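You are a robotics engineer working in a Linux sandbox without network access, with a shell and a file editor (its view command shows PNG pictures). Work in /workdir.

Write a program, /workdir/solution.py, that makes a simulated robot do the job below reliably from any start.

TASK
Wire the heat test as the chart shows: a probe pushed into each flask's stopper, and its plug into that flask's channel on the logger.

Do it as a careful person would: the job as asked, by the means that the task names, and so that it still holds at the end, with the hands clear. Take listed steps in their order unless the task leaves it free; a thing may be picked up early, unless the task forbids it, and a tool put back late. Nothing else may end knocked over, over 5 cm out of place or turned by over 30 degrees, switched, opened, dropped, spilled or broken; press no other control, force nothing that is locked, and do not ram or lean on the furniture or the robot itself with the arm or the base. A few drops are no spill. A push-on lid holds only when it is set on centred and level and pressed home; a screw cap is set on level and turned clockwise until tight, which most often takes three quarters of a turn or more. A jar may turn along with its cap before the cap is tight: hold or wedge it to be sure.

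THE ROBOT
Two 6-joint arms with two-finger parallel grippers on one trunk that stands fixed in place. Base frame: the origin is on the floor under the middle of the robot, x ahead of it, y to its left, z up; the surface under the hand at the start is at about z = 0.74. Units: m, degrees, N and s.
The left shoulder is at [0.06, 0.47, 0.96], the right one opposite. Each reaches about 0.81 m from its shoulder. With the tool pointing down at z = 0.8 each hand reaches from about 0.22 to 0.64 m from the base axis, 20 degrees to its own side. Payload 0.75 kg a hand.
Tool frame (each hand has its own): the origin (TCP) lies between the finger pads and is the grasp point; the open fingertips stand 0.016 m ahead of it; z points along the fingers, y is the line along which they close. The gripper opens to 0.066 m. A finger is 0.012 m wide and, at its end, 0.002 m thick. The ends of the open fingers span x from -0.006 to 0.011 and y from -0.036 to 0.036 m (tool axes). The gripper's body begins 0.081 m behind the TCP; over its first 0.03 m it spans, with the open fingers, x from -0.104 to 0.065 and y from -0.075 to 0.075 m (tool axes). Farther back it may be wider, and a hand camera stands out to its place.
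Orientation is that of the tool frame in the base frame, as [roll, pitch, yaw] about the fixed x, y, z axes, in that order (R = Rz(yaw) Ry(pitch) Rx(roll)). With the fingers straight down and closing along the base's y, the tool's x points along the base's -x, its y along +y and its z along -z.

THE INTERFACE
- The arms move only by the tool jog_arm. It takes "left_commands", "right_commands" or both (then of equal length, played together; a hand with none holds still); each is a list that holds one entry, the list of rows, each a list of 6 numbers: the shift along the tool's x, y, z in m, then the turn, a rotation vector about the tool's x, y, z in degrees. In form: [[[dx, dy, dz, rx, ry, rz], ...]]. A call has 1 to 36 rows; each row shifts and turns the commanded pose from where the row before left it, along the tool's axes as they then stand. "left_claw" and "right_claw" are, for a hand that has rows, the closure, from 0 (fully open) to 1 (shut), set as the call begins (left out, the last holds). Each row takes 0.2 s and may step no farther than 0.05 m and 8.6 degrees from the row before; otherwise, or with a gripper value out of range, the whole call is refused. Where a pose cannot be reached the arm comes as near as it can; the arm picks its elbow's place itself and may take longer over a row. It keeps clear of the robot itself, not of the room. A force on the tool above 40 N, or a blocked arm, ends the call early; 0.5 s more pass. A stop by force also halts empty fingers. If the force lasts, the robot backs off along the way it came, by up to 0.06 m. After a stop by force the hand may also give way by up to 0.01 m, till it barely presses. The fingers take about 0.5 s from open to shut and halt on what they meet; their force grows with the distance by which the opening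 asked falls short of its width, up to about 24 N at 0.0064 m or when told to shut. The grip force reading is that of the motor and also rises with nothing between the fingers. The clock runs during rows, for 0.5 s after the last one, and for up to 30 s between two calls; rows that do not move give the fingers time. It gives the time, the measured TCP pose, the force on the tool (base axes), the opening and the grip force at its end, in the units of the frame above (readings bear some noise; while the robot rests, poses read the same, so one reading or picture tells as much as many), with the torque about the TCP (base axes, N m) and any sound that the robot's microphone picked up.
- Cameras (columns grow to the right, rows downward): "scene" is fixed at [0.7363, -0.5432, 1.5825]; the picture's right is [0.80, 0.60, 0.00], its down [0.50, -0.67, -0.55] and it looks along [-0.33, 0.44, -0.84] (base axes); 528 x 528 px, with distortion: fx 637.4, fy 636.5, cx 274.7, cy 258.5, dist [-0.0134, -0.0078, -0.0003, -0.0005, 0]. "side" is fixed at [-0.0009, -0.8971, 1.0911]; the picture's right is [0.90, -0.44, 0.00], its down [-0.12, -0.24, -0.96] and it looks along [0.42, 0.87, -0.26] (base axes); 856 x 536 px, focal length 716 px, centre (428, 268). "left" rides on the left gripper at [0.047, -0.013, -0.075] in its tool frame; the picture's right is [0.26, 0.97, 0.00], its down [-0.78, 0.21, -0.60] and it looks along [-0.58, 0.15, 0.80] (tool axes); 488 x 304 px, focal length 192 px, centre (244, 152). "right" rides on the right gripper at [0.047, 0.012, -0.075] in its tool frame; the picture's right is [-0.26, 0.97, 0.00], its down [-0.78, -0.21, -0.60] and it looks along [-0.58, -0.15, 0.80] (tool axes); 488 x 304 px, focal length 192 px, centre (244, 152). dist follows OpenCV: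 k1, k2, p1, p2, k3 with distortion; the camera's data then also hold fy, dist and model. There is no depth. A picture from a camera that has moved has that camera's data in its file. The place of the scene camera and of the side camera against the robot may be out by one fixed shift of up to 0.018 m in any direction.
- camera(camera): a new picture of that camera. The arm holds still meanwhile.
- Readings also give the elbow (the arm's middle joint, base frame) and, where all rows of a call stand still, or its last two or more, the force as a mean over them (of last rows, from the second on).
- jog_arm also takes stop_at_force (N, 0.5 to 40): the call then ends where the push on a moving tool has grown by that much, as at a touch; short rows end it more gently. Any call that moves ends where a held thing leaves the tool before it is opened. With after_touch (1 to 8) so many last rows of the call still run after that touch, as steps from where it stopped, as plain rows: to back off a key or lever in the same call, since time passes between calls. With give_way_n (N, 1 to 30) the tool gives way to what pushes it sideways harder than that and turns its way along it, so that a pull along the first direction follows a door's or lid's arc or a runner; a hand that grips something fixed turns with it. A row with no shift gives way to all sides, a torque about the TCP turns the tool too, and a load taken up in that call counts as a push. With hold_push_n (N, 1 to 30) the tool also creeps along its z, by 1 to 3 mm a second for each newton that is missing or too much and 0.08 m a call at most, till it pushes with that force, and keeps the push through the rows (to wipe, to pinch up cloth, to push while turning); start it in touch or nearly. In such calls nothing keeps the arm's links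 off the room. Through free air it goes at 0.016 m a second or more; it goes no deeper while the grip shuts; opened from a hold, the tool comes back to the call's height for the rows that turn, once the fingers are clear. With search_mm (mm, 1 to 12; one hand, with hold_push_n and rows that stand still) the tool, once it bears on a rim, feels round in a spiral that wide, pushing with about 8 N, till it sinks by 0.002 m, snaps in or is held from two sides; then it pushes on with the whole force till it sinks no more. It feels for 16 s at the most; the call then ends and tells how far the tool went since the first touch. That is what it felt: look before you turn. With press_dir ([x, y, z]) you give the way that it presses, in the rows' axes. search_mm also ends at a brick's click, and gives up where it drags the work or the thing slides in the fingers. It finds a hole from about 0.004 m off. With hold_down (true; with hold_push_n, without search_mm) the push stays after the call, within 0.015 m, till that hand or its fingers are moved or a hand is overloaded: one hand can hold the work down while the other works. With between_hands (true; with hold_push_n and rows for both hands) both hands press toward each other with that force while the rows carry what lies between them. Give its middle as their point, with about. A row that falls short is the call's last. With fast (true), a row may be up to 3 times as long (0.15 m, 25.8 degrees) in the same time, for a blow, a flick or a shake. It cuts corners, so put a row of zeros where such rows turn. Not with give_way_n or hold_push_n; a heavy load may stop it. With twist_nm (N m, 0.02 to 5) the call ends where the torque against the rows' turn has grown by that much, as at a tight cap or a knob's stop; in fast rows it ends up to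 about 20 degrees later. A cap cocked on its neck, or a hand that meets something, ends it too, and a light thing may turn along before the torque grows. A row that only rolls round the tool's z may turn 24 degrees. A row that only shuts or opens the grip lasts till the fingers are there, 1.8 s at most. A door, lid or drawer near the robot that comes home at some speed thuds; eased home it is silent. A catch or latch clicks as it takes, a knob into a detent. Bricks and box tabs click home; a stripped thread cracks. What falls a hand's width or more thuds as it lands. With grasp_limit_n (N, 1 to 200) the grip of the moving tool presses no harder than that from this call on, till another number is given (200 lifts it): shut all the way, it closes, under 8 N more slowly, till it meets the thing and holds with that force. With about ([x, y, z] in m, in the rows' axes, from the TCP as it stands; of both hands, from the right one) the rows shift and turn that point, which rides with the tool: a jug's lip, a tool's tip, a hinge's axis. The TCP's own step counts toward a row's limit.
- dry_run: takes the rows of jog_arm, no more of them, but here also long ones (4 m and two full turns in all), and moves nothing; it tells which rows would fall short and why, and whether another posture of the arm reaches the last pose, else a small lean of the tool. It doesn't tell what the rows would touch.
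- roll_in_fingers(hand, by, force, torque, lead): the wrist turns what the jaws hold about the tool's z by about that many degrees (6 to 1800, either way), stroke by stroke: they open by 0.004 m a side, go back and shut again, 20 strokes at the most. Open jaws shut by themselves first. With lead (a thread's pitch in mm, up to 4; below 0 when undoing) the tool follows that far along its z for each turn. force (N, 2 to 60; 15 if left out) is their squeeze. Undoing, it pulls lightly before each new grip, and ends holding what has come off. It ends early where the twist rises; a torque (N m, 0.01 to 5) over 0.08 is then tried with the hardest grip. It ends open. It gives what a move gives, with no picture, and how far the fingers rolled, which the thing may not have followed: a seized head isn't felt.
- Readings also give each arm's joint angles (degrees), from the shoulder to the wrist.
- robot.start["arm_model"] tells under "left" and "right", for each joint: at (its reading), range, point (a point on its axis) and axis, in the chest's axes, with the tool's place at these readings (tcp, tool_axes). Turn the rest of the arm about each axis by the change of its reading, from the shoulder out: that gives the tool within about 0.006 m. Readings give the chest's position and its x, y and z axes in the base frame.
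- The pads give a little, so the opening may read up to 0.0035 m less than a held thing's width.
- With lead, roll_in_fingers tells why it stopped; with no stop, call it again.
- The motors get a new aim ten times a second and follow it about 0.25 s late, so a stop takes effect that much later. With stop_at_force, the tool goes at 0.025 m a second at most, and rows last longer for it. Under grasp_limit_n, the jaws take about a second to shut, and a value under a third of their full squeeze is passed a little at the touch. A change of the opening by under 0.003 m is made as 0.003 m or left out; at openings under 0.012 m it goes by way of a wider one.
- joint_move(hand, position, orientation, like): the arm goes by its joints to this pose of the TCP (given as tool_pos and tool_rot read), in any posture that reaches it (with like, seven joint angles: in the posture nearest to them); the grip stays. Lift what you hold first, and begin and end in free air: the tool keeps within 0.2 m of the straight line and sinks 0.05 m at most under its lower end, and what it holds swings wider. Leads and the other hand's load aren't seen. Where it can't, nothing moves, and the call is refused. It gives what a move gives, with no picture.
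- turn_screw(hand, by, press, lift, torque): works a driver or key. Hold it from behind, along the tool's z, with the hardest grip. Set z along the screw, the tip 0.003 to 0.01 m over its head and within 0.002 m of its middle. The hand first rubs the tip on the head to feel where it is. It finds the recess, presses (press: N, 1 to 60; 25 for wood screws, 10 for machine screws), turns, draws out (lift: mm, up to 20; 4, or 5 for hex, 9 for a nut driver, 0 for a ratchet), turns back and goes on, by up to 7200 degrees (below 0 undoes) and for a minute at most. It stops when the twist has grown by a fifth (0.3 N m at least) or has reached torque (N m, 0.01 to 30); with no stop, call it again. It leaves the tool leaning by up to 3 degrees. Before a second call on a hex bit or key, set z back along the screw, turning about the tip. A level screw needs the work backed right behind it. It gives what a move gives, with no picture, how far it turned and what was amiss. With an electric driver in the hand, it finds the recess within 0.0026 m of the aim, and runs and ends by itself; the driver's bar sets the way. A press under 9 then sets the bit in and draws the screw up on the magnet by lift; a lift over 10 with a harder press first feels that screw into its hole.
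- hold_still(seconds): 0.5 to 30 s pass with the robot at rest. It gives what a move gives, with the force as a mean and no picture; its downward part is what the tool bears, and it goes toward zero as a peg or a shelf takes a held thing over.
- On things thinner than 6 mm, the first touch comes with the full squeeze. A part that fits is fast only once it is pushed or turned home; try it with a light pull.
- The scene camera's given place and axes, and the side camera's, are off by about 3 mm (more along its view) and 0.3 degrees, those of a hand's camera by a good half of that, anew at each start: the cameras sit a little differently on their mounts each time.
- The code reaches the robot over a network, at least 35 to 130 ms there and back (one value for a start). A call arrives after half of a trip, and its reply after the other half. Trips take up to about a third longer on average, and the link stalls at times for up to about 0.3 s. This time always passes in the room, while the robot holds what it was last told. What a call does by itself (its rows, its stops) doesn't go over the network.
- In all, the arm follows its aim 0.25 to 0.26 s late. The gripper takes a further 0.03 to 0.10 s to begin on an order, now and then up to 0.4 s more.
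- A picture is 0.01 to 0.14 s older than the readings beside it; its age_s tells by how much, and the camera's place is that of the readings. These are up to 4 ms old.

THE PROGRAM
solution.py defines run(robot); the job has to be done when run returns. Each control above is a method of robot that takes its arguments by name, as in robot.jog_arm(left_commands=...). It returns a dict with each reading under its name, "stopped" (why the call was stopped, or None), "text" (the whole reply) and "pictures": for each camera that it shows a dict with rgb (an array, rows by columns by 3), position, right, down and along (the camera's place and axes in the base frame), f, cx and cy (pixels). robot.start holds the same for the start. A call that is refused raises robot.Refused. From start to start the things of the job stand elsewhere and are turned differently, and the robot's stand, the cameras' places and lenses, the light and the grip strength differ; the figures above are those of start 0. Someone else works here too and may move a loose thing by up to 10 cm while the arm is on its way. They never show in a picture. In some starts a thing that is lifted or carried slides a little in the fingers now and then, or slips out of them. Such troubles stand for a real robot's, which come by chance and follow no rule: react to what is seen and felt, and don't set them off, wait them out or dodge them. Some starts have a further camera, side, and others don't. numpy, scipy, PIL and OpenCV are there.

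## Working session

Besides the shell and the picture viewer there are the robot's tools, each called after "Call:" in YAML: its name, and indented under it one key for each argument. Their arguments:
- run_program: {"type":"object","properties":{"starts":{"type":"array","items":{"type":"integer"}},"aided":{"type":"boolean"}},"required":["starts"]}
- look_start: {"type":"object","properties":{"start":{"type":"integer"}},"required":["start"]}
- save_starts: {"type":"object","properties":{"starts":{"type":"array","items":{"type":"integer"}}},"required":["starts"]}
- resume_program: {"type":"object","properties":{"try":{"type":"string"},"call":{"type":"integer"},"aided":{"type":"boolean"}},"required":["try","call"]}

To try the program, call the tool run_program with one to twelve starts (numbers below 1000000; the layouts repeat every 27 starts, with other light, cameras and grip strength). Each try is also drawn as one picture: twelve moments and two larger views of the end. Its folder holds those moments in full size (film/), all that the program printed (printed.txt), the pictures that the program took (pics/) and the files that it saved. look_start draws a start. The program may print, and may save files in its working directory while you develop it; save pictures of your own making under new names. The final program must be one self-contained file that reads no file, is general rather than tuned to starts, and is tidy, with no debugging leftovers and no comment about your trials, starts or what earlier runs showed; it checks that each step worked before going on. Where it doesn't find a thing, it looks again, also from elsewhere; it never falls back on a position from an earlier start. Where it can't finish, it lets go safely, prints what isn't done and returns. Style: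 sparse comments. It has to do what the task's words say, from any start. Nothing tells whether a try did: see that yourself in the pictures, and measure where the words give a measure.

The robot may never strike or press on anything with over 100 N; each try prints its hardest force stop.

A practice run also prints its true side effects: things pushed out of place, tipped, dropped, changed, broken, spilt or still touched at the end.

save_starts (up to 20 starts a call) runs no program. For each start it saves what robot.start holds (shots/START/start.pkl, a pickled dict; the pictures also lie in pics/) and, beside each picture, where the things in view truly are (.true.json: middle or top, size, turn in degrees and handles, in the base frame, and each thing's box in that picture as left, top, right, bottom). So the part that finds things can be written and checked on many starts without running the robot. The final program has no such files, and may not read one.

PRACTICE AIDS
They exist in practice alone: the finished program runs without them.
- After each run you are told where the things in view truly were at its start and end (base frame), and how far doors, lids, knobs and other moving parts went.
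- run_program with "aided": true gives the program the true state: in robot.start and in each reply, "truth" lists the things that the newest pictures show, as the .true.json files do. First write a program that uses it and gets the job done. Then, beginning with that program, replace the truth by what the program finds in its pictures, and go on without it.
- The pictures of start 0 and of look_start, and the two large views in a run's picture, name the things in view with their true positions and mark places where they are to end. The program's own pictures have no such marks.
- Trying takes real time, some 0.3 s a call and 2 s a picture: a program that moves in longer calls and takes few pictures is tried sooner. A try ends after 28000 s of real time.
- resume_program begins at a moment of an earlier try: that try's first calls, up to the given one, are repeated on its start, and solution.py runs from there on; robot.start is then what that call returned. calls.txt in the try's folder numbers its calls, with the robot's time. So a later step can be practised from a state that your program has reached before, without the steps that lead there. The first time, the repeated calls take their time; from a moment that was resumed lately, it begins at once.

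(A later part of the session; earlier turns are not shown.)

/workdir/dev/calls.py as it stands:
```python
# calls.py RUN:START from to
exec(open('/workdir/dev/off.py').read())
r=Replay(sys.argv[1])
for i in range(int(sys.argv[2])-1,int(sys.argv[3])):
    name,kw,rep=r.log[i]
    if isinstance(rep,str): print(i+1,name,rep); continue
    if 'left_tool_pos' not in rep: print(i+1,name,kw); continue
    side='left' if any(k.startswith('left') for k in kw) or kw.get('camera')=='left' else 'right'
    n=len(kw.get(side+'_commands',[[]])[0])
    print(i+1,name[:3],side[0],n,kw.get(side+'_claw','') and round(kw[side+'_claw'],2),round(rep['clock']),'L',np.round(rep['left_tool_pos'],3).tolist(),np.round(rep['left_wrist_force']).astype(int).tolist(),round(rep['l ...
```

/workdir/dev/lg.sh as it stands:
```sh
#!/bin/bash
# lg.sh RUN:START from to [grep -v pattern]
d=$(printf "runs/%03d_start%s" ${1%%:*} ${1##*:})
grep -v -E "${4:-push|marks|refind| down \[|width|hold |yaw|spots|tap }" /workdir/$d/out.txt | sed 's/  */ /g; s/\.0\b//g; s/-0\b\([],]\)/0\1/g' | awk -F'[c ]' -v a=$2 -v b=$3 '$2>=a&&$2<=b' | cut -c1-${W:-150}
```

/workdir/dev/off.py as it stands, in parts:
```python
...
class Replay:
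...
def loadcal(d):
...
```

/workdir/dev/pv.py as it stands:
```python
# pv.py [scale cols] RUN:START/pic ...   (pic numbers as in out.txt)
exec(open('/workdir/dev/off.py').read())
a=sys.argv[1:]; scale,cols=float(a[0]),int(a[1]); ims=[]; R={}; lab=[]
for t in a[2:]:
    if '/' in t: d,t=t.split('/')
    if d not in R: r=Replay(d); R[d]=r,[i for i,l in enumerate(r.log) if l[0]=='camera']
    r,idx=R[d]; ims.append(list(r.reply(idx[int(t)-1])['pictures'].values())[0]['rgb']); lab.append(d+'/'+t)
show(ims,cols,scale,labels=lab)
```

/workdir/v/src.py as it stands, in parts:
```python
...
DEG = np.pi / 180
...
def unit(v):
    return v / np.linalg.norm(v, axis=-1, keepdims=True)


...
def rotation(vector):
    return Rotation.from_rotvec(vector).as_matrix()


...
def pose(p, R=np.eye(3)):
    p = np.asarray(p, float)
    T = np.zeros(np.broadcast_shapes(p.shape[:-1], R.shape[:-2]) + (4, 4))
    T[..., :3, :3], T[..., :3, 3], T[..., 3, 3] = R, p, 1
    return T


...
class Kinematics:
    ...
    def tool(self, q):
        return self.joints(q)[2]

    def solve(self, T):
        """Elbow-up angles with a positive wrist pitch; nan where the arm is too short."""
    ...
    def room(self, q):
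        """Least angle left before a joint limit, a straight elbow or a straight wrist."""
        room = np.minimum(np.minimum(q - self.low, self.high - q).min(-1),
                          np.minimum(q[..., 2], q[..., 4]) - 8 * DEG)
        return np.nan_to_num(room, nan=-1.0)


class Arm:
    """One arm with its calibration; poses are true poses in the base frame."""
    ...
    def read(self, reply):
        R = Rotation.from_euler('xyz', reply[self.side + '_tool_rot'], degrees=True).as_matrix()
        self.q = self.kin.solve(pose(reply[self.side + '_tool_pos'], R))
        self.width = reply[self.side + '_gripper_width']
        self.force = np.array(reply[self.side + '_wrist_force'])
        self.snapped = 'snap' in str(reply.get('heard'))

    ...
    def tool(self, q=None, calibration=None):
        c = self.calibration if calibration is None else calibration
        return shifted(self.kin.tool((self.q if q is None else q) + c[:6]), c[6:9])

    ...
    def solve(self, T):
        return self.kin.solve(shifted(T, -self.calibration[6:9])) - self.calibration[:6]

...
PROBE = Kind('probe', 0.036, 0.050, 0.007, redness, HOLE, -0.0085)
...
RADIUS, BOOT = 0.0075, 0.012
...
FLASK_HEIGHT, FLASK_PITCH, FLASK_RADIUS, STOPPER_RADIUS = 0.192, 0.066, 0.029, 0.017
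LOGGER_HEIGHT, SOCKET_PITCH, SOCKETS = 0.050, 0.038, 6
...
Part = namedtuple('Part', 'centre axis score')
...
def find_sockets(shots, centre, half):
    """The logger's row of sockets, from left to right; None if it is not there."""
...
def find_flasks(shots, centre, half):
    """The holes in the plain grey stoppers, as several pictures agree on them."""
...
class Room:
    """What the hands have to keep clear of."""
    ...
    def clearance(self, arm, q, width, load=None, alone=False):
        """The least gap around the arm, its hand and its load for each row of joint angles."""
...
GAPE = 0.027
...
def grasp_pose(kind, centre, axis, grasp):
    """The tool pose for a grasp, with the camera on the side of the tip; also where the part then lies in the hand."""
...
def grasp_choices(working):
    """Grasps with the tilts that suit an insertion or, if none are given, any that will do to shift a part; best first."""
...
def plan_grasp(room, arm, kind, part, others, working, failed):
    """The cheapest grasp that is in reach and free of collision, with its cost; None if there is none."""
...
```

View /workdir/runs/041_start155/film.png

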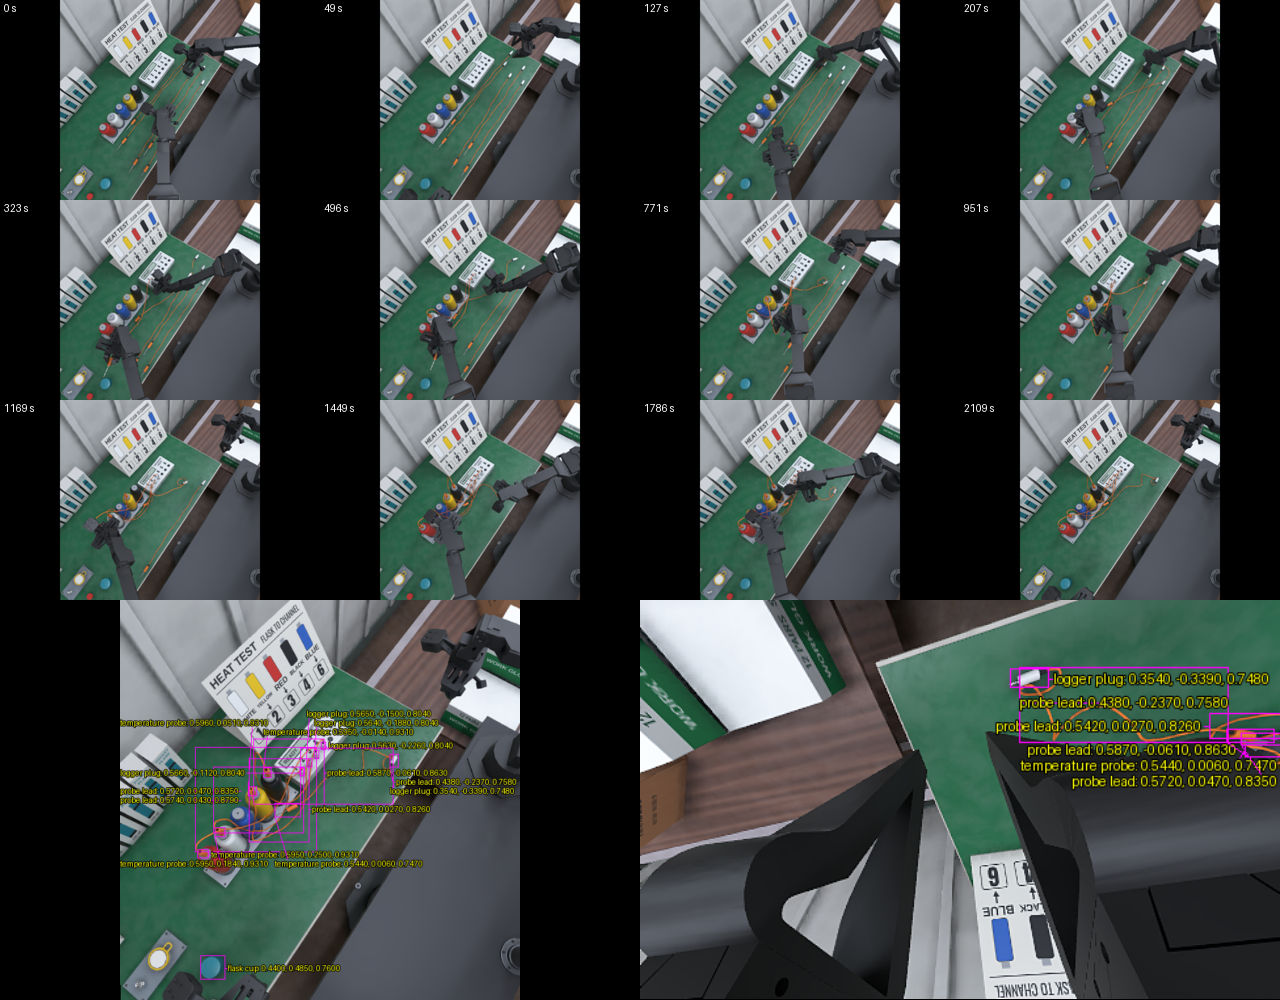

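```bash
cd /workdir; W=170 dev/lg.sh 41:155 56 700 "push|carry|marks|pin |refind| down \[|width|hold \[|yaw|spots|tap |aim|mouth|tip moved|logger 0|chamfer|over|tilts" | head -90
```

```text
[c56 p26] calibration 6578 2827 0.20083429976340408 
[c56 p26] [[ 0.3039 -0.0617 -0.2364 -2.3768 -2.21 -2.9293 -0.0367 0.006 0.2306 -0.4733 -0.5968 -0.9143 0.0149 0.0205 0.0116]
[c56 p26] socket row 0.4894498
[c56 p26] holes [0.161, 0.155, 0.154, 0.14, 0.138, 0.049, 0.039, 0.033]
[c56 p26] chart [0.89 0.92 0.87 0.84 0.94] 0.18 0.32
[c56 p26] table 0.7433342031350627 wiring [[0, 1, 2, 3, 5], [3, 1, 4, 0, 2]] [[[0.313, 0.296], [0.384, 0.3], [0.368, 0.176], [0.513, 0.24], [0.538, 0.119]], [[0.314, -0.3
[c58 p27] scan probe 1 looks; {0: [1, -1], 1: [1, -1], 2: [0, 0], 3: [0, 1], 4: [0, 0]} 5
[c62 p29] scan plug 1 looks; {0: [0, 1], 1: [0, 2], 2: [1, -2], 3: [0, 0], 4: [0, 0]} 5
[c62 p29] plans 4 6
[c62 p29] == grasp plug 4 [ 0.4978 -0.5033] [-0.09 -1. ] [43. 0. 0.]
[c78 p32] scan probe 1 looks; {0: [-1, 0], 1: [-1, 0], 2: [-1, 0], 3: [-1, 1], 4: [0, -24]} 5
[c78 p32] partner {4: 4}
[c82 p34] scan probe 1 looks; {0: [0, 0], 1: [0, 0], 2: [0, 0], 3: [0, 0], 4: [0, 0]} 5
[c87 p36] scan probe 2 looks; {0: [0, 0], 1: [0, 0], 2: [0, 0], 3: [2, 0], 4: [-9, -65]} 5
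[c92 p38] scan probe 2 looks; {0: [1, 1], 1: [1, 1], 2: [1, -1], 3: [-1, 0], 4: [-17, -58]} 5
[c92 p38] plans None 56
[c92 p38] == grasp probe 4 [ 0.5117 -0.0281] [0.54 0.84] [ 0. 28. 0.]
[c106 p40] Trying again with the plug for socket 1: the fingers did not close on a probe alone.
[c108 p40] lay plug 4 [ 0.44 -0.48] [ 0. -1.] True
[c121 p42] scan probe 2 looks; {0: [-1, -1], 1: [-1, 0], 2: [1, 1], 3: [2, 2], 4: [5, -2]} 5
[c130 p46] scan plug 3 looks; {0: [-6, 1], 1: [-1, -1], 2: [0, 3], 3: [0, 2], 4: [9, -15]} 5
[c130 p46] plans 13 6
[c130 p46] == grasp plug 3 [ 0.4876 -0.4016] [-0. -1.] [40. 0. 0.]
[c143 p49] scan probe 1 looks; {0: [1, -2], 1: [1, -2], 2: [1, -1], 3: [-2, -25], 4: [2, -2]} 5
[c143 p49] partner {4: 4, 3: 3}
[c147 p51] scan probe 1 looks; {0: [2, 0], 1: [1, 0], 2: [2, 0], 3: [1, -1], 4: [1, 0]} 5
[c147 p51] plans 37 36
[c147 p51] == grasp probe 3 [0.514 0.2177] [0.04 1. ] [40. 15. 0.]
[c162 p53] hold out [0.45 0.33 1. ] 0.03
[c214 p58] seat True 0.8
[c268 p64] seat True 1
[c275 p67] scan probe 2 looks; {0: [-3, 2], 1: [-3, 2], 2: [-2, 1], 4: [28, 105]} 4
[c279 p69] scan plug 1 looks; {0: [0, -1], 1: [1, 0], 2: [2, -1], 4: [-2, -4]} 4
[c279 p69] plans 4 6
[c279 p69] == grasp plug 1 [ 0.4131 -0.3457] [ 0.05 -1. ] [43. 0. 0.]
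[c296 p72] scan probe 1 looks; {0: [1, 0], 1: [4, -34], 2: [1, 1], 4: [0, 0]} 4
[c296 p72] partner {4: 4, 3: 3, 1: 1}
[c300 p74] scan probe 1 looks; {0: [0, 0], 1: [0, 0], 2: [0, 0], 4: [0, -1]} 4
[c300 p74] plans 4 7
[c300 p74] == grasp probe 1 [0.3889 0.2652] [-0.04 1. ] [43. 0. 0.]
[c310 p76] hold out [0.45 0.31 0.96] 0.1
[c362 p81] seat True 0.8
[c421 p87] seat True 0.8
[c423 p88] scan probe 1 looks; {0: [-3, -2], 2: [-2, -1], 4: [-1, 19]} 3
[c427 p90] scan plug 1 looks; {0: [0, 0], 2: [0, 0], 4: [3, 25]} 3
[c427 p90] plans 25 6
[c427 p90] == grasp plug 4 [ 0.45 -0.4739] [-0.58 -0.81] [40. 0. 6.]
[c441 p94] scan probe 1 looks; {0: [1, 0], 2: [1, 0], 4: [-1, 1]} 3
[c467 p106] scan probe 12 looks; {0: [0, 1], 2: [0, 1], 4: [-6, -74]} 3
[c470 p107] scan probe 1 looks; {0: [2, 0], 2: [1, 0], 4: [-6, -30]} 3
[c470 p107] plans None 74
[c470 p107] == grasp probe 4 [ 0.5352 -0.0104] [0.59 0.81] [ 20. 35. -12.]
[c481 p109] Trying again with the plug for socket 3: the fingers did not close on a probe alone.
[c483 p109] lay plug 4 [ 0.42 -0.4 ] [ 0. -1.] True
[c498 p110] scan probe 1 looks; {0: [-2, 1], 2: [-2, 0], 4: [1, -2]} 3
[c505 p113] scan plug 2 looks; {0: [1, 1], 2: [0, 0], 4: [66, 152]} 3
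[c505 p113] plans None 8
[c505 p113] == grasp plug 4 [ 0.4855 -0.2477] [-0.91 0.42] [0. 0. 0.]
[c518 p115] lay plug 4 [ 0.42 -0.28] [ 0. -1.] True
[c533 p117] scan plug 2 looks; {0: [0, 0], 2: [1, 0], 4: [-9, -2]} 3
[c533 p117] == grasp plug 4 [ 0.4112 -0.282 ] [-0.46 -0.89] [43. 0. 0.]
[c536 p118] Trying again with the plug for socket 3: a plug is not where it was.
[c537 p118] Trying again with the plug for socket 3: the left arm was stopped (stopped in row 1 (left hand): the force on the tool passed its limit at 40 N (the readings 
[c539 p119] scan probe 1 looks; {0: [1, -1], 2: [1, 0], 4: [0, -1]} 3
[c550 p124] scan plug 4 looks; {0: [0, 0], 2: [-1, -1], 4: None} 2
[c550 p124] plans 4 6
[c550 p124] == grasp plug 2 [ 0.3668 -0.447 ] [-0.01 -1. ] [43. 0. 0.]
[c563 p127] scan probe 1 looks; {0: [0, 0], 2: [0, -29], 4: [0, 1]} 3
[c563 p127] partner {4: 4, 3: 3, 1: 1, 2: 2}
[c567 p129] scan probe 1 looks; {0: [0, 0], 2: [0, -1], 4: [0, -1]} 3
[c567 p129] plans 8 7
[c567 p129] == grasp probe 2 [0.3701 0.147 ] [0.02 1. ] [43. 0. 0.]
[c570 p129] Trying again with the plug for socket 3: the left arm was stopped (stopped in row 5 (left hand): the force on the tool passed its limit at 50 N (the readings 
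[c570 p129] lay plug 2 [ 0.36 -0.44] [ 0. -1.] True
[c584 p131] scan probe 2 looks; {0: [-1, 0], 2: [-1, 32], 4: [1, -1]} 3
[c593 p135] scan plug 3 looks; {0: [1, -1], 2: [-1, -4], 4: [0, -1]} 3
[c593 p135] plans 4 6
[c593 p135] == grasp plug 2 [ 0.3589 -0.4442] [-0.03 -1. ] [43. 0. 0.]
[c608 p140] scan probe 2 looks; {0: [1, 0], 2: [1, -6], 4: [0, -1]} 3
[c608 p140] plans 24 7
[c608 p140] == grasp probe 2 [0.3708 0.1734] [-0.01 1. ] [43. 0. 0.]
[c610 p140] Trying again with the plug for socket 3: the left arm was stopped (stopped in row 6 (left hand): the force on the tool passed its limit at 46 N (the readings 
[c610 p140] lay plug 2 [ 0.42 -0.48] [ 0. -1.] True
[c620 p142] scan probe 2 looks; {0: [-2, 1], 2: [-3, -35], 4: [0, 0]} 3
[c625 p144] scan plug 1 looks; {0: [-1, 1], 2: [-2, -2], 4: [0, 1]} 3
[c625 p144] plans 4 6
[c625 p144] == grasp plug 2 [ 0.4184 -0.4823] [ 0.01 -1. ] [43. 0. 0.]
[c641 p148] scan probe 1 looks; {0: [1, -2], 2: [1, -6], 4: [-1, 1]} 3
[c641 p148] plans 40 8
[c641 p148] == grasp probe 2 [0.3693 0.132 ] [-0.01 1. ] [20. 0. 0.]
```

```bash
cd /workdir; python3 dev/calls.py 41:155 467 484 | cut -c1-150;  python3 dev/calls.py 41:155 534 540| cut -c1-150; python3 dev/calls.py 41:155 566 571| cut -c1-150; python3 dev/pv.py 1 3 41:155/36 38 39 40 107 108 109 110 119
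```

```text
467 camera {'camera': 'left'}
468 jog r 4  659 L [0.465, 0.032, 1.014] [-4, 4, 0] 66.0 R [0.29, -0.577, 0.834] [7, 7, -4] 12.6  
469 jog l 5  661 L [0.462, 0.184, 1.014] [7, -2, 2] 66.0 R [0.29, -0.577, 0.834] [5, 6, -4] 12.6  
470 camera {'camera': 'left'}
471 jog l 4 0.59 666 L [0.461, 0.183, 1.015] [7, -3, 1] 27.0 R [0.29, -0.578, 0.834] [5, 6, -4] 12.6  
472 jog l 34  674 L [0.505, 0.026, 0.837] [-4, 5, 1] 27.0 R [0.29, -0.578, 0.834] [4, 5, -2] 12.6  
473 jog l 2  675 L [0.509, 0.026, 0.802] [0, 0, 2] 27.0 R [0.29, -0.578, 0.834] [3, 5, -3] 12.6  
474 camera {'camera': 'left'}
475 jog l 4  677 L [0.518, 0.011, 0.776] [-5, 7, 2] 27.0 R [0.29, -0.578, 0.834] [4, 5, -3] 12.6  
476 camera {'camera': 'left'}
477 jog l 3  679 L [0.525, 0.004, 0.765] [-5, 8, 3] 27.0 R [0.289, -0.578, 0.834] [3, 6, -3] 12.6  
478 jog l 2  680 L [0.53, -0.0, 0.764] [-6, 9, 2] 27.0 R [0.289, -0.578, 0.834] [4, 6, -3] 12.6  
479 jog l 4  682 L [0.531, 0.0, 0.764] [3, -6, -3] 27.0 R [0.289, -0.578, 0.834] [2, 5, -3] 12.6  
480 jog l 1  682 L [0.53, 0.002, 0.763] [7, -10, -3] 26.7 R [0.289, -0.578, 0.834] [3, 5, -3] 12.6  
481 jog l 4 1.0 684 L [0.53, 0.002, 0.763] [3, -5, 1] 10.8 R [0.289, -0.578, 0.834] [5, 5, -2] 12.6  
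482 jog l 4 0.59 686 L [0.53, 0.002, 0.763] [4, -6, -2] 26.8 R [0.289, -0.578, 0.834] [3, 8, -2] 12.6  
483 jog l 5  687 L [0.51, 0.017, 0.791] [6, -7, -4] 26.8 R [0.289, -0.578, 0.834] [3, 6, -2] 12.6  
484 jog r 13  694 L [0.51, 0.016, 0.792] [5, -7, -2] 26.8 R [0.419, -0.395, 0.796] [-2, -3, 2] 12.6  
534 jog r 4 0.59 771 L [0.398, 0.17, 0.975] [10, -12, -2] 66.0 R [0.4, -0.4, 0.961] [-4, -1, 0] 26.7  
535 jog r 7  773 L [0.398, 0.17, 0.975] [11, -13, -3] 66.0 R [0.409, -0.27, 0.811] [-5, -4, 1] 26.7  
536 camera {'camera': 'right'}
537 jog l 1  775 L [0.397, 0.173, 0.972] [7, -6, -1] 66.0 R [0.41, -0.27, 0.811] [-2, -2, 1] 26.7  stopped in row 1 (left hand): the force on the tool
538 jog l 1  776 L [0.398, 0.174, 0.968] [16, -16, 2] 66.0 R [0.41, -0.27, 0.811] [-1, -2, 0] 26.7  
539 camera {'camera': 'left'}
540 jog r 4 0.0 781 L [0.398, 0.175, 0.967] [15, -16, 2] 66.0 R [0.41, -0.27, 0.811] [-2, -2, 1] 65.7  
566 jog l 1  824 L [0.397, 0.18, 0.968] [21, -22, -2] 66.0 R [0.37, -0.453, 0.831] [3, 2, -4] 13.5  
567 camera {'camera': 'left'}
568 jog l 4 0.59 828 L [0.402, 0.175, 0.969] [10, -9, 1] 50.4 R [0.37, -0.453, 0.832] [1, 1, -1] 13.5  stopped in row 1 (left hand): the force on the 
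569 jog l 4 0.59 829 L [0.406, 0.173, 0.97] [18, -14, 1] 29.8 R [0.37, -0.453, 0.832] [1, 1, 0] 13.5  
570 jog l 5  831 L [0.413, 0.157, 0.891] [12, -8, 6] 33.5 R [0.37, -0.453, 0.832] [1, 1, -1] 13.5  stopped in row 5 (left hand): the force on the tool
571 jog r 3  835 L [0.414, 0.157, 0.894] [11, -8, 5] 32.8 R [0.362, -0.43, 0.795] [-2, -2, 2] 13.5  
```

View /workdir/v/a.png

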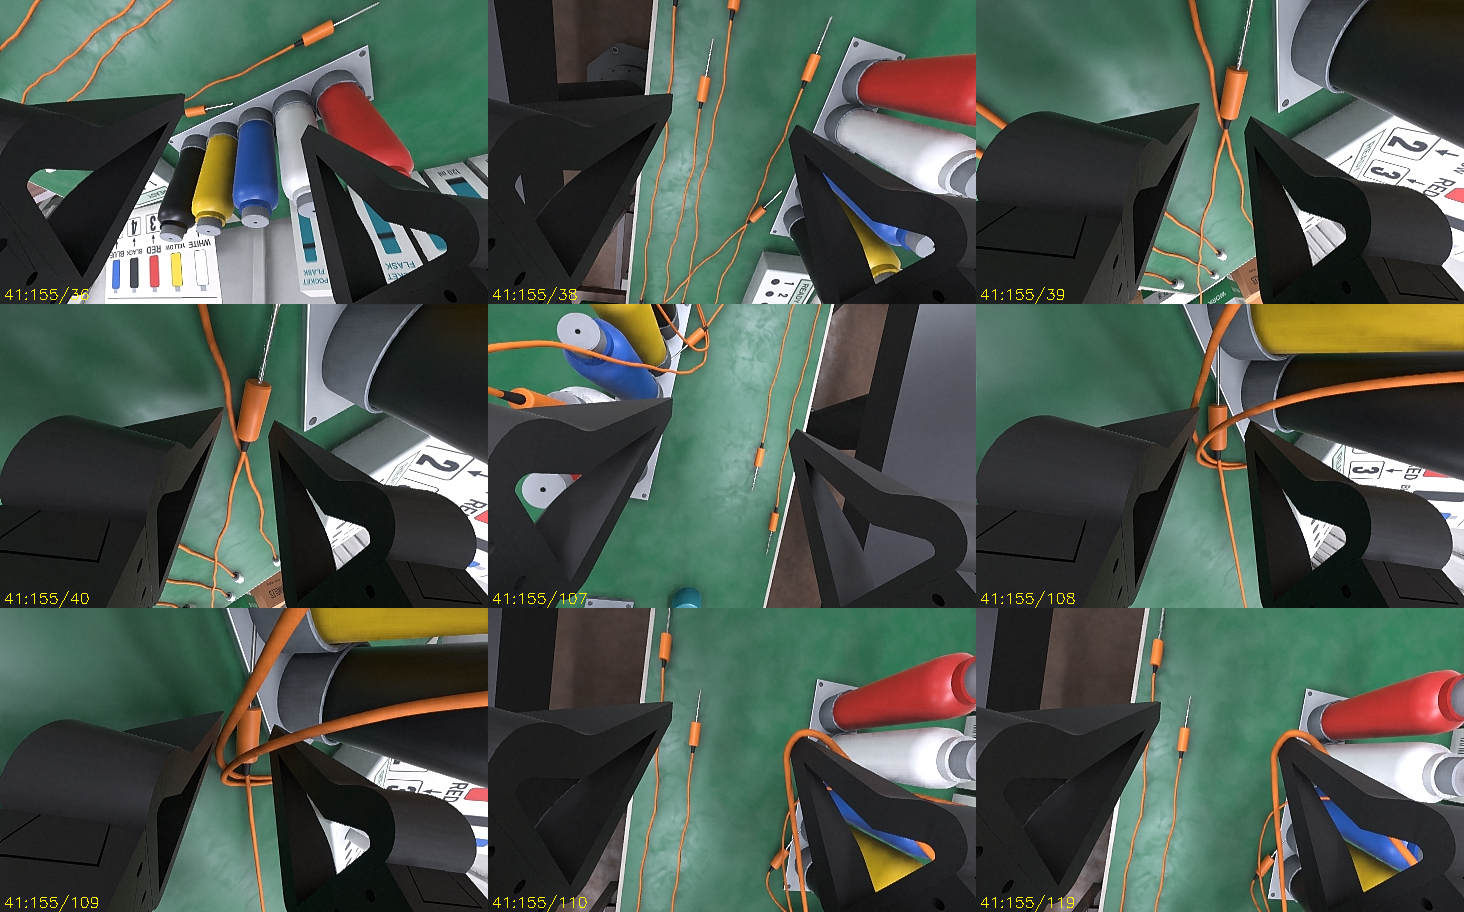

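```bash
cd /workdir; X="push|carry|marks|pin |hold \[|yaw|spots|tap |aim|mouth|tip moved|logger 0|chamfer|over|tilts|calib|socket row|holes|chart|table"; W=170 dev/lg.sh 41:155 88 110 "$X"; echo; W=170 dev/lg.sh 41:182 57 125 "$X"; echo; W=170 dev/lg.sh 40:128 57 135 "$X"; echo;  W=170 dev/lg.sh 35:74 57 135 "$X"
```

```text
[c92 p38] scan probe 2 looks; {0: [1, 1], 1: [1, 1], 2: [1, -1], 3: [-1, 0], 4: [-17, -58]} 5
[c92 p38] plans None 56
[c92 p38] == grasp probe 4 [ 0.5117 -0.0281] [0.54 0.84] [ 0. 28. 0.]
[c95 p39] refind (array([0.4, 0.3, 0. ]), np.float64(1.9), np.float64(1.8))
[c97 p40] refind (array([0. , 0.4, 0. ]), np.float64(0.5), np.float64(2.2))
[c105 p40] down [ 1.4 -2.2 3.8] [-5.5 7.4 1.1]
[c106 p40] width 0
[c106 p40] Trying again with the plug for socket 1: the fingers did not close on a probe alone.
[c108 p40] lay plug 4 [ 0.44 -0.48] [ 0. -1.] True

[c58 p27] scan probe 1 looks; {0: [0, 0], 1: [-1, 0], 2: [-1, -1], 3: [-1, 1], 4: [0, 1]} 5
[c62 p29] scan plug 1 looks; {0: [1, 1], 1: [0, -2], 2: [0, 2], 3: [0, -1], 4: [0, -2]} 5
[c62 p29] plans 4 6
[c62 p29] == grasp plug 4 [ 0.4956 -0.5013] [-0.08 -1. ] [43. 0. 0.]
[c65 p30] refind (array([-0.5, 2.1, 0. ]), np.float64(0.1), np.float64(2.1))
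[c67 p31] refind (array([0.1, 0.1, 0. ]), np.float64(0), np.float64(2.5))
[c73 p31] down [-0.6 0.3 0.2] [-0.8 1.3 -4.1]
[c74 p31] width 0.0125
[c78 p32] scan probe 1 looks; {0: [0, 0], 1: [0, 0], 2: [0, 0], 3: [0, 0], 4: [0, -27]} 5
[c78 p32] partner {4: 4}
[c82 p34] scan probe 1 looks; {0: [0, 0], 1: [0, 0], 2: [0, 0], 3: [-1, 0], 4: [-1, 0]} 5
[c87 p36] scan probe 2 looks; {0: [0, 0], 1: [0, 0], 2: [0, 0], 3: [2, -1], 4: [-7, -68]} 5
[c94 p39] scan probe 3 looks; {0: [1, 1], 1: [1, 1], 2: [1, 1], 3: [-2, 2], 4: [-18, -61]} 5
[c94 p39] plans None 57
[c94 p39] == grasp probe 4 [ 0.5092 -0.0355] [0.54 0.84] [ 0. 28. 0.]
[c97 p40] refind (array([1.4, 1.4, 0. ]), np.float64(2.6), np.float64(0.9))
[c99 p41] refind (array([0.3, 0.1, 0. ]), np.float64(-0.2), np.float64(1.2))
[c101 p41] down [-0.2 -0.4 0.9] [-6.1 8. 6.7]
[c102 p41] width 0.0109
[c102 p41] Trying again with the plug for socket 1: the fingers did not close on a probe alone.
[c104 p41] lay plug 4 [ 0.44 -0.48] [ 0. -1.] True
[c116 p42] scan probe 1 looks; {0: [1, -2], 1: [3, -2], 2: [1, -2], 3: [5, 3], 4: [5, 0]} 5
[c121 p44] scan plug 1 looks; {0: [-1, 0], 1: [0, 3], 2: [-1, 0], 3: [2, 6], 4: [11, -14]} 5
[c121 p44] plans 13 6
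[c121 p44] == grasp plug 3 [ 0.4878 -0.396 ] [ 0.01 -1. ] [40. 0. 0.]
[c124 p45] refind (array([ 0.4, -0.5, 0. ]), np.float64(-0.5), np.float64(2.2))

[c58 p27] scan probe 1 looks; {0: [0, 0], 1: [-1, -1], 2: [0, 0], 3: [-1, 0], 4: [0, 0]} 5
[c62 p29] scan plug 1 looks; {0: [-1, 2], 1: [-1, -2], 2: [-1, 3], 3: [-1, -1], 4: [-1, -2]} 5
[c62 p29] plans 4 6
[c62 p29] == grasp plug 4 [ 0.4964 -0.5023] [-0.08 -1. ] [43. 0. 0.]
[c65 p30] refind (array([1.2, 1.4, 0. ]), np.float64(0.2), np.float64(2.2))
[c67 p31] refind (array([ 0.2, -0.1, 0. ]), np.float64(-0.2), np.float64(2.3))
[c72 p31] down [-1.2 -0.7 -0.1] [-0.6 -0.3 -3.1]
[c73 p31] width 0.0127
[c77 p32] scan probe 1 looks; {0: [0, 0], 1: [0, 0], 2: [0, 0], 3: [0, 0], 4: [0, -27]} 5
[c77 p32] partner {4: 4}
[c81 p34] scan probe 1 looks; {0: [0, 0], 1: [0, 0], 2: [0, 0], 3: [0, 1], 4: [0, 0]} 5
[c86 p36] scan probe 2 looks; {0: [0, 0], 1: [0, 0], 2: [0, 0], 3: [1, -1], 4: [-8, -63]} 5
[c110 p47] scan probe 11 looks; {0: [1, 0], 1: [1, 0], 2: [1, 1], 3: [1, 1], 4: [-17, -54]} 5
[c110 p47] plans None 57
[c110 p47] == grasp probe 4 [ 0.5109 -0.024 ] [0.44 0.9 ] [ 0. 28. 0.]
[c114 p48] refind (array([0.4, 1.8, 0. ]), np.float64(-5.8), np.float64(1.6))
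[c116 p49] refind (array([0.2, 0.4, 0. ]), np.float64(0.4), np.float64(1.4))
[c122 p49] down [ 0.2 -0.8 2.4] [ 0.4 -0.8 3.3]
[c123 p49] width 0.0127
[c124 p49] hold out [0.45 0.34 1. ] 0.03

[c58 p27] scan probe 1 looks; {0: [0, 0], 1: [0, 0], 2: [0, 0], 3: [0, -1], 4: [1, 0]} 5
[c62 p29] scan plug 1 looks; {0: [0, 1], 1: [0, -2], 2: [0, 2], 3: [0, -1], 4: [0, -2]} 5
[c62 p29] plans 4 6
[c62 p29] == grasp plug 4 [ 0.4952 -0.5027] [-0.07 -1. ] [43. 0. 0.]
[c65 p30] refind (array([0.7, 2.8, 0. ]), np.float64(-0.1), np.float64(2.2))
[c67 p31] refind (array([-0.2, -0.2, 0. ]), np.float64(-0.2), np.float64(2.5))
[c69 p31] down [ 0.6 -0.4 -0.2] [-5.3 -1.1 2.7]
[c70 p31] width 0.0126
[c74 p32] scan probe 1 looks; {0: [0, 0], 1: [0, 0], 2: [0, 0], 3: [0, 0], 4: [0, -26]} 5
[c74 p32] partner {4: 4}
[c78 p34] scan probe 1 looks; {0: [0, 0], 1: [0, 0], 2: [0, 0], 3: [0, 0], 4: [0, 0]} 5
[c83 p36] scan probe 2 looks; {0: [0, 0], 1: [0, 0], 2: [0, 0], 3: [0, 1], 4: [-8, -66]} 5
[c96 p42] scan probe 6 looks; {0: [0, 0], 1: [0, 0], 2: [0, 1], 3: [0, -1], 4: [-18, -56]} 5
[c96 p42] plans None 58
[c96 p42] == grasp probe 4 [ 0.5104 -0.0299] [0.46 0.89] [ 0. 28. 0.]
[c100 p43] refind (array([-0.5, 0.3, 0. ]), np.float64(-3.8), np.float64(1.7))
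[c102 p44] refind (array([0.1, 0.6, 0. ]), np.float64(-0.4), np.float64(1.8))
[c107 p44] down [-0.3 -0.3 0.9] [-3.4 4. 5.1]
[c108 p44] width 0.0141
[c109 p44] hold out [0.45 0.34 1. ] 0.03
```

```bash
cd /workdir; cat dev/jump.py; cat dev/e10_body.py; cat dev/head.py; cat build.py; grep -n "^RADIUS\|^SPAN\|^BOOT\|^PROBE\|^PLUG\|FLASK_R\|STOPPER_R\|^Kind\|LOGGER_" src/d_find.py | head -20
```

```text
def jump(job):
    rec=job.left.robot
    for entry in rec.old[len(rec.log):]:
        name,kw,rep=entry; rec.log.append(entry); rec.npic+=name=='camera'
        if name!='jog_arm' or isinstance(rep,str): continue
        for arm in job.arms:
            if arm.side+'_commands' in kw:
                T=arm.kin.tool(arm.aim)
                for row in kw[arm.side+'_commands'][0]: T=T@pose(row[:3],rotation(np.radians(row[3:])))
                arm.read(rep); arm.aim=arm.q.copy() if rep['stopped'] else arm.kin.solve(T); arm.drag=np.zeros(6)
    print('jumped',[((a.aim-a.q)/DEG).round(1) for a in job.arms])
def side(job):
    try: job.left.robot.camera(camera='side')
    except job.left.robot.Refused: job.left.robot.camera(camera='scene')
def lead_over(room,arm,hole,yaw):
    ahead,aside=heading(yaw),heading(yaw+np.pi/2)
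    pts=(level_sheet(hole,0.011,0.001)[None]+np.arange(0.002,0.045,0.001)[:,None,None,None]*Z).reshape(-1,3)
    pts=pts[length((pts-hole)[:,:2])<0.0105]
    seen=1
    for s in (-1,1):
        room.travel(arm,placed(0.016*Z,hole+0.05*Z-0.08*ahead+0.035*s*aside,aimed(yaw-s*15*DEG,45*DEG)))
        shot=arm.shoot(); seen=seen*orange(shot.sample(pts))*shot.sees(pts); print('sees',shot.sees(pts).mean())
    hit=pts[seen>0.5]; print('hit',len(hit),len(hit) and ((hit.mean(0)-hole)*1e3).round())
    return hit
def wire(self):
    jump(self)
    room,arm=self.room,self.left
    room.standing=[(PROBE,i) for i in (0,1,3,4)]+[(PLUG,i) for i in range(4)]
    hole=room.holes[2]; yaw=0; ahead=heading(yaw)
    hit=lead_over(room,arm,hole,yaw).mean(0)-hole
    R=aimed(yaw,45*DEG)
    at=lambda p: placed(0.006*Z,hole+p,R)
    arm.jaws(0.04)
    room.travel(arm,at(hit+[-0.04,0,0.03]))
    arm.glide(at(hit),0.008); arm.shoot(); arm.jaws(0); print('width',arm.width); arm.shoot()
    for p in ((-0.02,0.018,0.012),(-0.028,0.022,-0.012)):
        arm.glide(at(np.array(p)),0.008); print(p,((apply(arm.tool(),0.006*Z)-hole)*1e3).round(),arm.force); arm.shoot()
    arm.jaws(0.02); arm.shoot()
    arm.glide(at(np.array([-0.07,0.022,0.02])))
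    arm.jaws(arm.OPENING)
    lead_over(room,arm,hole,yaw); side(self)
Job.wire=wire
CAP=900


import sys, pickle, time, traceback
np.set_printoptions(precision=4, suppress=True, linewidth=200)
class Rec:
    def __init__(s, robot):
        s.r = robot; s.start = robot.start; s.Refused = robot.Refused; s.log = []; s.npic = 0; s.old = []
        if RESUME:
            s.start, log = pickle.load(open('/workdir/runs/%s/rec.pkl' % RESUME[0], 'rb')); s.old = log[:int(RESUME[1])]
    def __getattr__(s, name):
        def call(**kw):
            assert len(s.log) < globals().get('CAP', 1500), 'cap'
            if len(s.log) < len(s.old):
                entry = s.old[len(s.log)]; assert entry[0] == name, ('replay', len(s.log), entry[0], name); s.log.append(entry)
                if isinstance(entry[2], str): raise s.Refused(entry[2])
                for k, v in kw.items():
                    if k.endswith('commands') and (np.shape(v) != np.shape(entry[1][k]) or abs(np.array(v) - entry[1][k]).max() > 2e-3): print('REPLAY DIFFERS')
                r = dict(entry[2]); r['pictures'] = {k: {**p, 'rgb': cv2.imdecode(p['rgb'], 1)} for k, p in r['pictures'].items()}
                s.npic += bool(r['pictures']); s.last = r
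                return r
            try: r = getattr(s.r, name)(**kw)
            except s.Refused as e:
                s.log.append((name, kw, str(e))); raise
            c = dict(r); c['pictures'] = {k: {**p, 'rgb': cv2.imencode('.png', np.asarray(p['rgb']))[1]} for k, p in (r.get('pictures') or {}).items()}
            s.npic += bool(c['pictures']); s.log.append((name, kw, c)); s.last = r
            return r
        return call
_run = run
def run(robot):
    rec = Rec(robot); old = sys.stdout
    class Out:
        def __init__(s): s.f = open('out.txt', 'w', buffering=1); s.nl = True
        def write(s, t):
            if s.nl and t: s.f.write('[c%d p%d] ' % (len(rec.log), rec.npic))
            s.f.write(t); s.nl = t.endswith('\n') if t else s.nl
        def flush(s): pass
    sys.stdout = Out()
    try: _run(rec)
    except Exception: print(traceback.format_exc())
    finally:
        sys.stdout = old
        pickle.dump((rec.start, rec.log), open('rec.pkl', 'wb'))
        print('\n'.join(l[:130] for l in open('out.txt').read().split('\n') if re.search('] (Trying|Looking|Going|Not done|All leads|Traceback|Nothing)', l))[:700])
import re
import sys,glob
src=''.join(open(f).read() for f in sorted(glob.glob('/workdir/src/*.py')))
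if __name__=='__main__':
    if sys.argv[1]=='final':
        import re
        src=re.sub(r'^ *debug\(.*\n','',src,flags=re.M)
    else:
        src+='\ndebug=print\n'+(open(sys.argv[2]).read() if len(sys.argv)>2 and sys.argv[2]!='-' else '')+open('/workdir/dev/head.py').read()+'\nRESUME=%r\n'%(sys.argv[3:] or None)
    open('/workdir/solution.py','w').write(src)
27:Kind = namedtuple('Kind', 'name body pin play tone opening beside')
28:PROBE = Kind('probe', 0.036, 0.050, 0.007, redness, HOLE, -0.0085)
29:PLUG = Kind('plug', 0.030, 0.014, 0.002, paleness, SOCKET, 0.0052)
30:RADIUS, BOOT = 0.0075, 0.012
31:SPAN = 0.53  # from a probe to its plug, with the lead just slack
32:FLASK_HEIGHT, FLASK_PITCH, FLASK_RADIUS, STOPPER_RADIUS = 0.192, 0.066, 0.029, 0.017
33:LOGGER_HEIGHT, SOCKET_PITCH, SOCKETS = 0.050, 0.038, 6
34:LOGGER_MIDDLE, LOGGER_HALF = np.array([0.035, 0, 0]), np.array([0.061, 0.126, LOGGER_HEIGHT])
240:    points = apply(frame, level_sheet(LOGGER_MIDDLE, half, 0.002).reshape(-1, 3)).reshape(-1, round(half / 0.001), 3)
256:        mask = (abs(back) < LOGGER_HALF + 0.004).all(-1).astype(np.float32)
264:            best, motion = score.max(), pose(LOGGER_MIDDLE + shift, turn(Z, angle)) @ pose(-LOGGER_MIDDLE)
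265:    debug('logger', round(best, 2), ((apply(motion, LOGGER_MIDDLE) - LOGGER_MIDDLE)[:2] * 1e3).round(), round(rotation_vector(motion[:3, :3])[2] / DEG))
```

```bash
cd /workdir; cat > dev/t64.py <<'EOF'
exec(open('/workdir/dev/off.py').read())
r,arms,shots=loadcal('41:155'); arm=arms[0]; room=Room(arms); room.table=0.7433
debug=lambda *a:None
room.sockets=find_sockets(shots[:26], np.array([0.52, -0.08, room.table + LOGGER_HEIGHT]), (0.17, 0.42))
room.holes=sorted(find_flasks(shots[:26], np.array([0.54, 0.22, room.table + FLASK_HEIGHT]), (0.16, 0.36)),key=lambda h:h[1])
print(np.round(room.holes,3))
for c,a in (((0.538,0.119),(0.05,1)),((0.538,0.095),(0.05,1)),((0.536,0.07),(0.1,1)),((0.529,0.03),(0.25,1)),((0.511,-0.028),(0.54,0.84)),((0.49,-0.06),(0.5,0.86)),((0.513,0.24),(0.04,1))):
    part=Part(np.r_[c,room.table+RADIUS],unit(np.r_[a,0.]),1)
    p=plan_grasp(room,arm,PROBE,part,[],(),[])
    print(c,p and ((np.array(p[0][:3])/DEG).round(),round(p[1])))
    g,cost=grasp_choices(()); T,_=grasp_pose(PROBE,part.centre,part.axis,g); q=arm.solve(T); sl=arm.kin.room(q)/DEG; ok=sl>4
    gap=np.full(len(q),-1.); gap[ok]=room.clearance(arm,q[ok],GAPE,alone=True)
    print('   best gap by bank',{b:round(gap[abs(g.bank/DEG-b)<1].max()*1e3,1) for b in (0,10,20,28,35)})
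EOF
python3 dev/t64.py
```

```text
[[ 0.598 -0.021  0.937]
 [ 0.599  0.044  0.937]
 [ 0.603  0.11   0.934]
 [ 0.604  0.176  0.933]
 [ 0.604  0.243  0.934]]
(0.538, 0.119) (array([ 0., 28.,  0.]), 51)
   best gap by bank {0: np.float64(-24.6), 10: np.float64(-9.4), 20: np.float64(6.2), 28: np.float64(5.7), 35: np.float64(5.2)}
(0.538, 0.095) (array([ 0., 28.,  0.]), 51)
   best gap by bank {0: np.float64(-18.1), 10: np.float64(-18.8), 20: np.float64(5.5), 28: np.float64(5.7), 35: np.float64(5.2)}
(0.536, 0.07) (array([ 0., 28.,  0.]), 51)
   best gap by bank {0: np.float64(-25.9), 10: np.float64(-15.1), 20: np.float64(4.1), 28: np.float64(5.7), 35: np.float64(5.2)}
(0.529, 0.03) (array([ 0., 28.,  0.]), 52)
   best gap by bank {0: np.float64(-26.8), 10: np.float64(-19.1), 20: np.float64(1.0), 28: np.float64(5.7), 35: np.float64(5.2)}
(0.511, -0.028) (array([ 0., 28.,  0.]), 56)
   best gap by bank {0: np.float64(-1000.0), 10: np.float64(-1000.0), 20: np.float64(3.1), 28: np.float64(5.7), 35: np.float64(5.2)}
(0.49, -0.06) (array([ 0., 35.,  0.]), 65)
   best gap by bank {0: np.float64(-1000.0), 10: np.float64(-1000.0), 20: np.float64(4.3), 28: np.float64(5.7), 35: np.float64(5.2)}
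(0.513, 0.24) (array([20., 20.,  0.]), 38)
   best gap by bank {0: np.float64(4.1), 10: np.float64(7.2), 20: np.float64(6.2), 28: np.float64(5.7), 35: np.float64(5.2)}
```

```bash
cd /workdir; python3 dev/calls.py 41:155 96 106 | cut -c1-70; cat > dev/t65.py <<'EOF'
exec(open('/workdir/dev/off.py').read())
def trace(key,a,b):
    r=Replay(key); arm=Arm(r,'left'); T=arm.kin.tool(arm.q)
    for i,(name,kw,rep) in enumerate(r.log[:b]):
        if name!='jog_arm' or isinstance(rep,str) or 'left_commands' not in kw: continue
        for row in kw['left_commands'][0]: T=T@pose(row[:3],rotation(np.radians(row[3:])))
        arm.read(rep)
        if rep['stopped']: T=arm.kin.tool(arm.q)
        if i+1>=a: print(i+1,len(kw['left_commands'][0]),'aim',(arm.kin.solve(T)/DEG).round(1),'q',(arm.q/DEG).round(1),'cmd-pos',((T-arm.kin.tool(arm.q))[:3,3]*1e3).round(1),'z',round(rep['left_tool_pos'][2],4))
trace('41:155',96,106); trace('40:134',608,616)
EOF
python3 dev/t65.py
```

```text
96 jog l 3  166 L [0.493, -0.012, 0.775] [-7, 7, 1] 27.0 R [0.284, -0.
97 camera {'camera': 'left'}
98 jog l 2  168 L [0.501, -0.017, 0.763] [-7, 8, 1] 27.0 R [0.284, -0.
99 jog l 2  168 L [0.504, -0.019, 0.762] [-7, 9, 6] 27.0 R [0.284, -0.
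100 jog l 3  170 L [0.505, -0.02, 0.762] [0, -1, 0] 27.0 R [0.284, -0.
101 jog l 1  170 L [0.505, -0.019, 0.762] [7, -10, 1] 26.5 R [0.284, -
102 jog l 5  172 L [0.504, -0.019, 0.762] [1, -2, 8] 26.3 R [0.284, -0
103 jog l 1  173 L [0.505, -0.02, 0.762] [-6, 7, 9] 26.5 R [0.284, -0.
104 jog l 1  174 L [0.504, -0.019, 0.761] [4, -6, 10] 26.3 R [0.284, -
105 jog l 2  175 L [0.505, -0.02, 0.762] [-6, 7, 1] 27.0 R [0.284, -0.
106 jog l 4 1.0 176 L [0.506, -0.021, 0.765] [-1, 1, 1] 0.0 R [0.284, 
96 3 aim [-51.5 -19.4  41.3  16.5  45.5  64.5] q [-51.6 -19.8  41.3  16.4  45.7  64.8] cmd-pos [ 0.9  1.3 -3.1] z 0.7748
98 2 aim [-51.2 -15.7  36.2  16.1  46.5  64.4] q [-51.2 -15.9  35.9  15.7  46.9  64.8] cmd-pos [ 0.9  2.  -3.5] z 0.7633
99 2 aim [-51.  -14.5  34.4  16.3  47.2  64.9] q [-51.2 -14.9  34.1  15.8  47.5  65.1] cmd-pos [ 1.3  3.4 -6.1] z 0.7623
100 3 aim [-51.  -15.5  35.1  16.3  46.6  64.8] q [-51.2 -14.8  33.9  15.6  47.5  65.6] cmd-pos [2.1 2.6 2.1] z 0.7624
101 1 aim [-51.  -15.8  35.9  16.5  46.3  64.4] q [-51.2 -15.1  34.6  15.8  46.9  65.2] cmd-pos [1.4 3.8 1.1] z 0.7621
102 5 aim [-51.  -14.4  36.1  16.5  46.8  64.2] q [-51.3 -15.2  34.8  16.5  46.7  64.3] cmd-pos [ -2.7   9.8 -16.7] z 0.7618
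103 1 aim [-50.8 -14.2  35.3  15.9  47.1  64.9] q [-51.2 -14.9  34.3  16.1  47.1  64.8] cmd-pos [ -1.7   9.2 -15.3] z 0.7617
104 1 aim [-50.7 -14.5  36.   15.7  46.8  65.3] q [-51.1 -15.   34.5  15.4  46.9  65.9] cmd-pos [ -2.2  10.4 -15.4] z 0.7613
105 2 aim [-51.1 -15.1  34.5  15.7  46.7  65.6] q [-51.1 -14.9  34.1  15.3  47.2  66.2] cmd-pos [ 0.6 -0.   0.7] z 0.7623
106 4 aim [-51.1 -15.1  34.5  15.7  46.7  65.6] q [-51.1 -15.1  33.9  15.2  47.1  66.2] cmd-pos [-0.4  1.5 -2.4] z 0.7654
608 4 aim [-53.2 -35.5  34.   40.9  65.3 -65.5] q [-53.3 -35.2  33.2  40.1  66.5 -65. ] cmd-pos [2.5 0.4 0.2] z 1.0098
609 2 aim [-53.1 -36.9  35.7  41.3  64.3 -66.5] q [-53.1 -35.3  35.   40.5  64.7 -65.8] cmd-pos [ 0.2  2.1 16.1] z 1.0009
610 3 aim [-53.3 -37.4  35.   41.4  65.  -66.6] q [-53.  -35.4  34.3  40.6  65.5 -66.2] cmd-pos [-2.   0.2 19.8] z 1.0062
611 1 aim [-53.5 -37.7  36.1  41.6  64.2 -66.8] q [-53.2 -35.6  34.9  40.9  65.  -66.5] cmd-pos [-2.7 -0.  16.9] z 1.0064
612 1 aim [-53.4 -37.8  36.4  41.2  64.8 -66.6] q [-53.3 -36.2  36.3  40.9  64.8 -66.4] cmd-pos [-1.7  0.1 16.7] z 1.0042
613 4 aim [-53.3 -36.3  35.7  41.1  64.8 -66.9] q [-53.2 -36.   35.   40.7  65.5 -66.5] cmd-pos [-0.3 -0.2 -0.2] z 1.0093
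614 1 aim [-53.3 -36.   34.7  40.7  65.5 -66. ] q [-53.3 -35.7  34.   40.5  66.2 -66.2] cmd-pos [0.4 0.3 0.1] z 1.0109
616 2 aim [-53.5 -36.9  34.5  41.2  65.5 -66.7] q [-53.3 -35.7  33.4  40.4  66.3 -66.1] cmd-pos [-1.   0.1  9.4] z 1.0142
```

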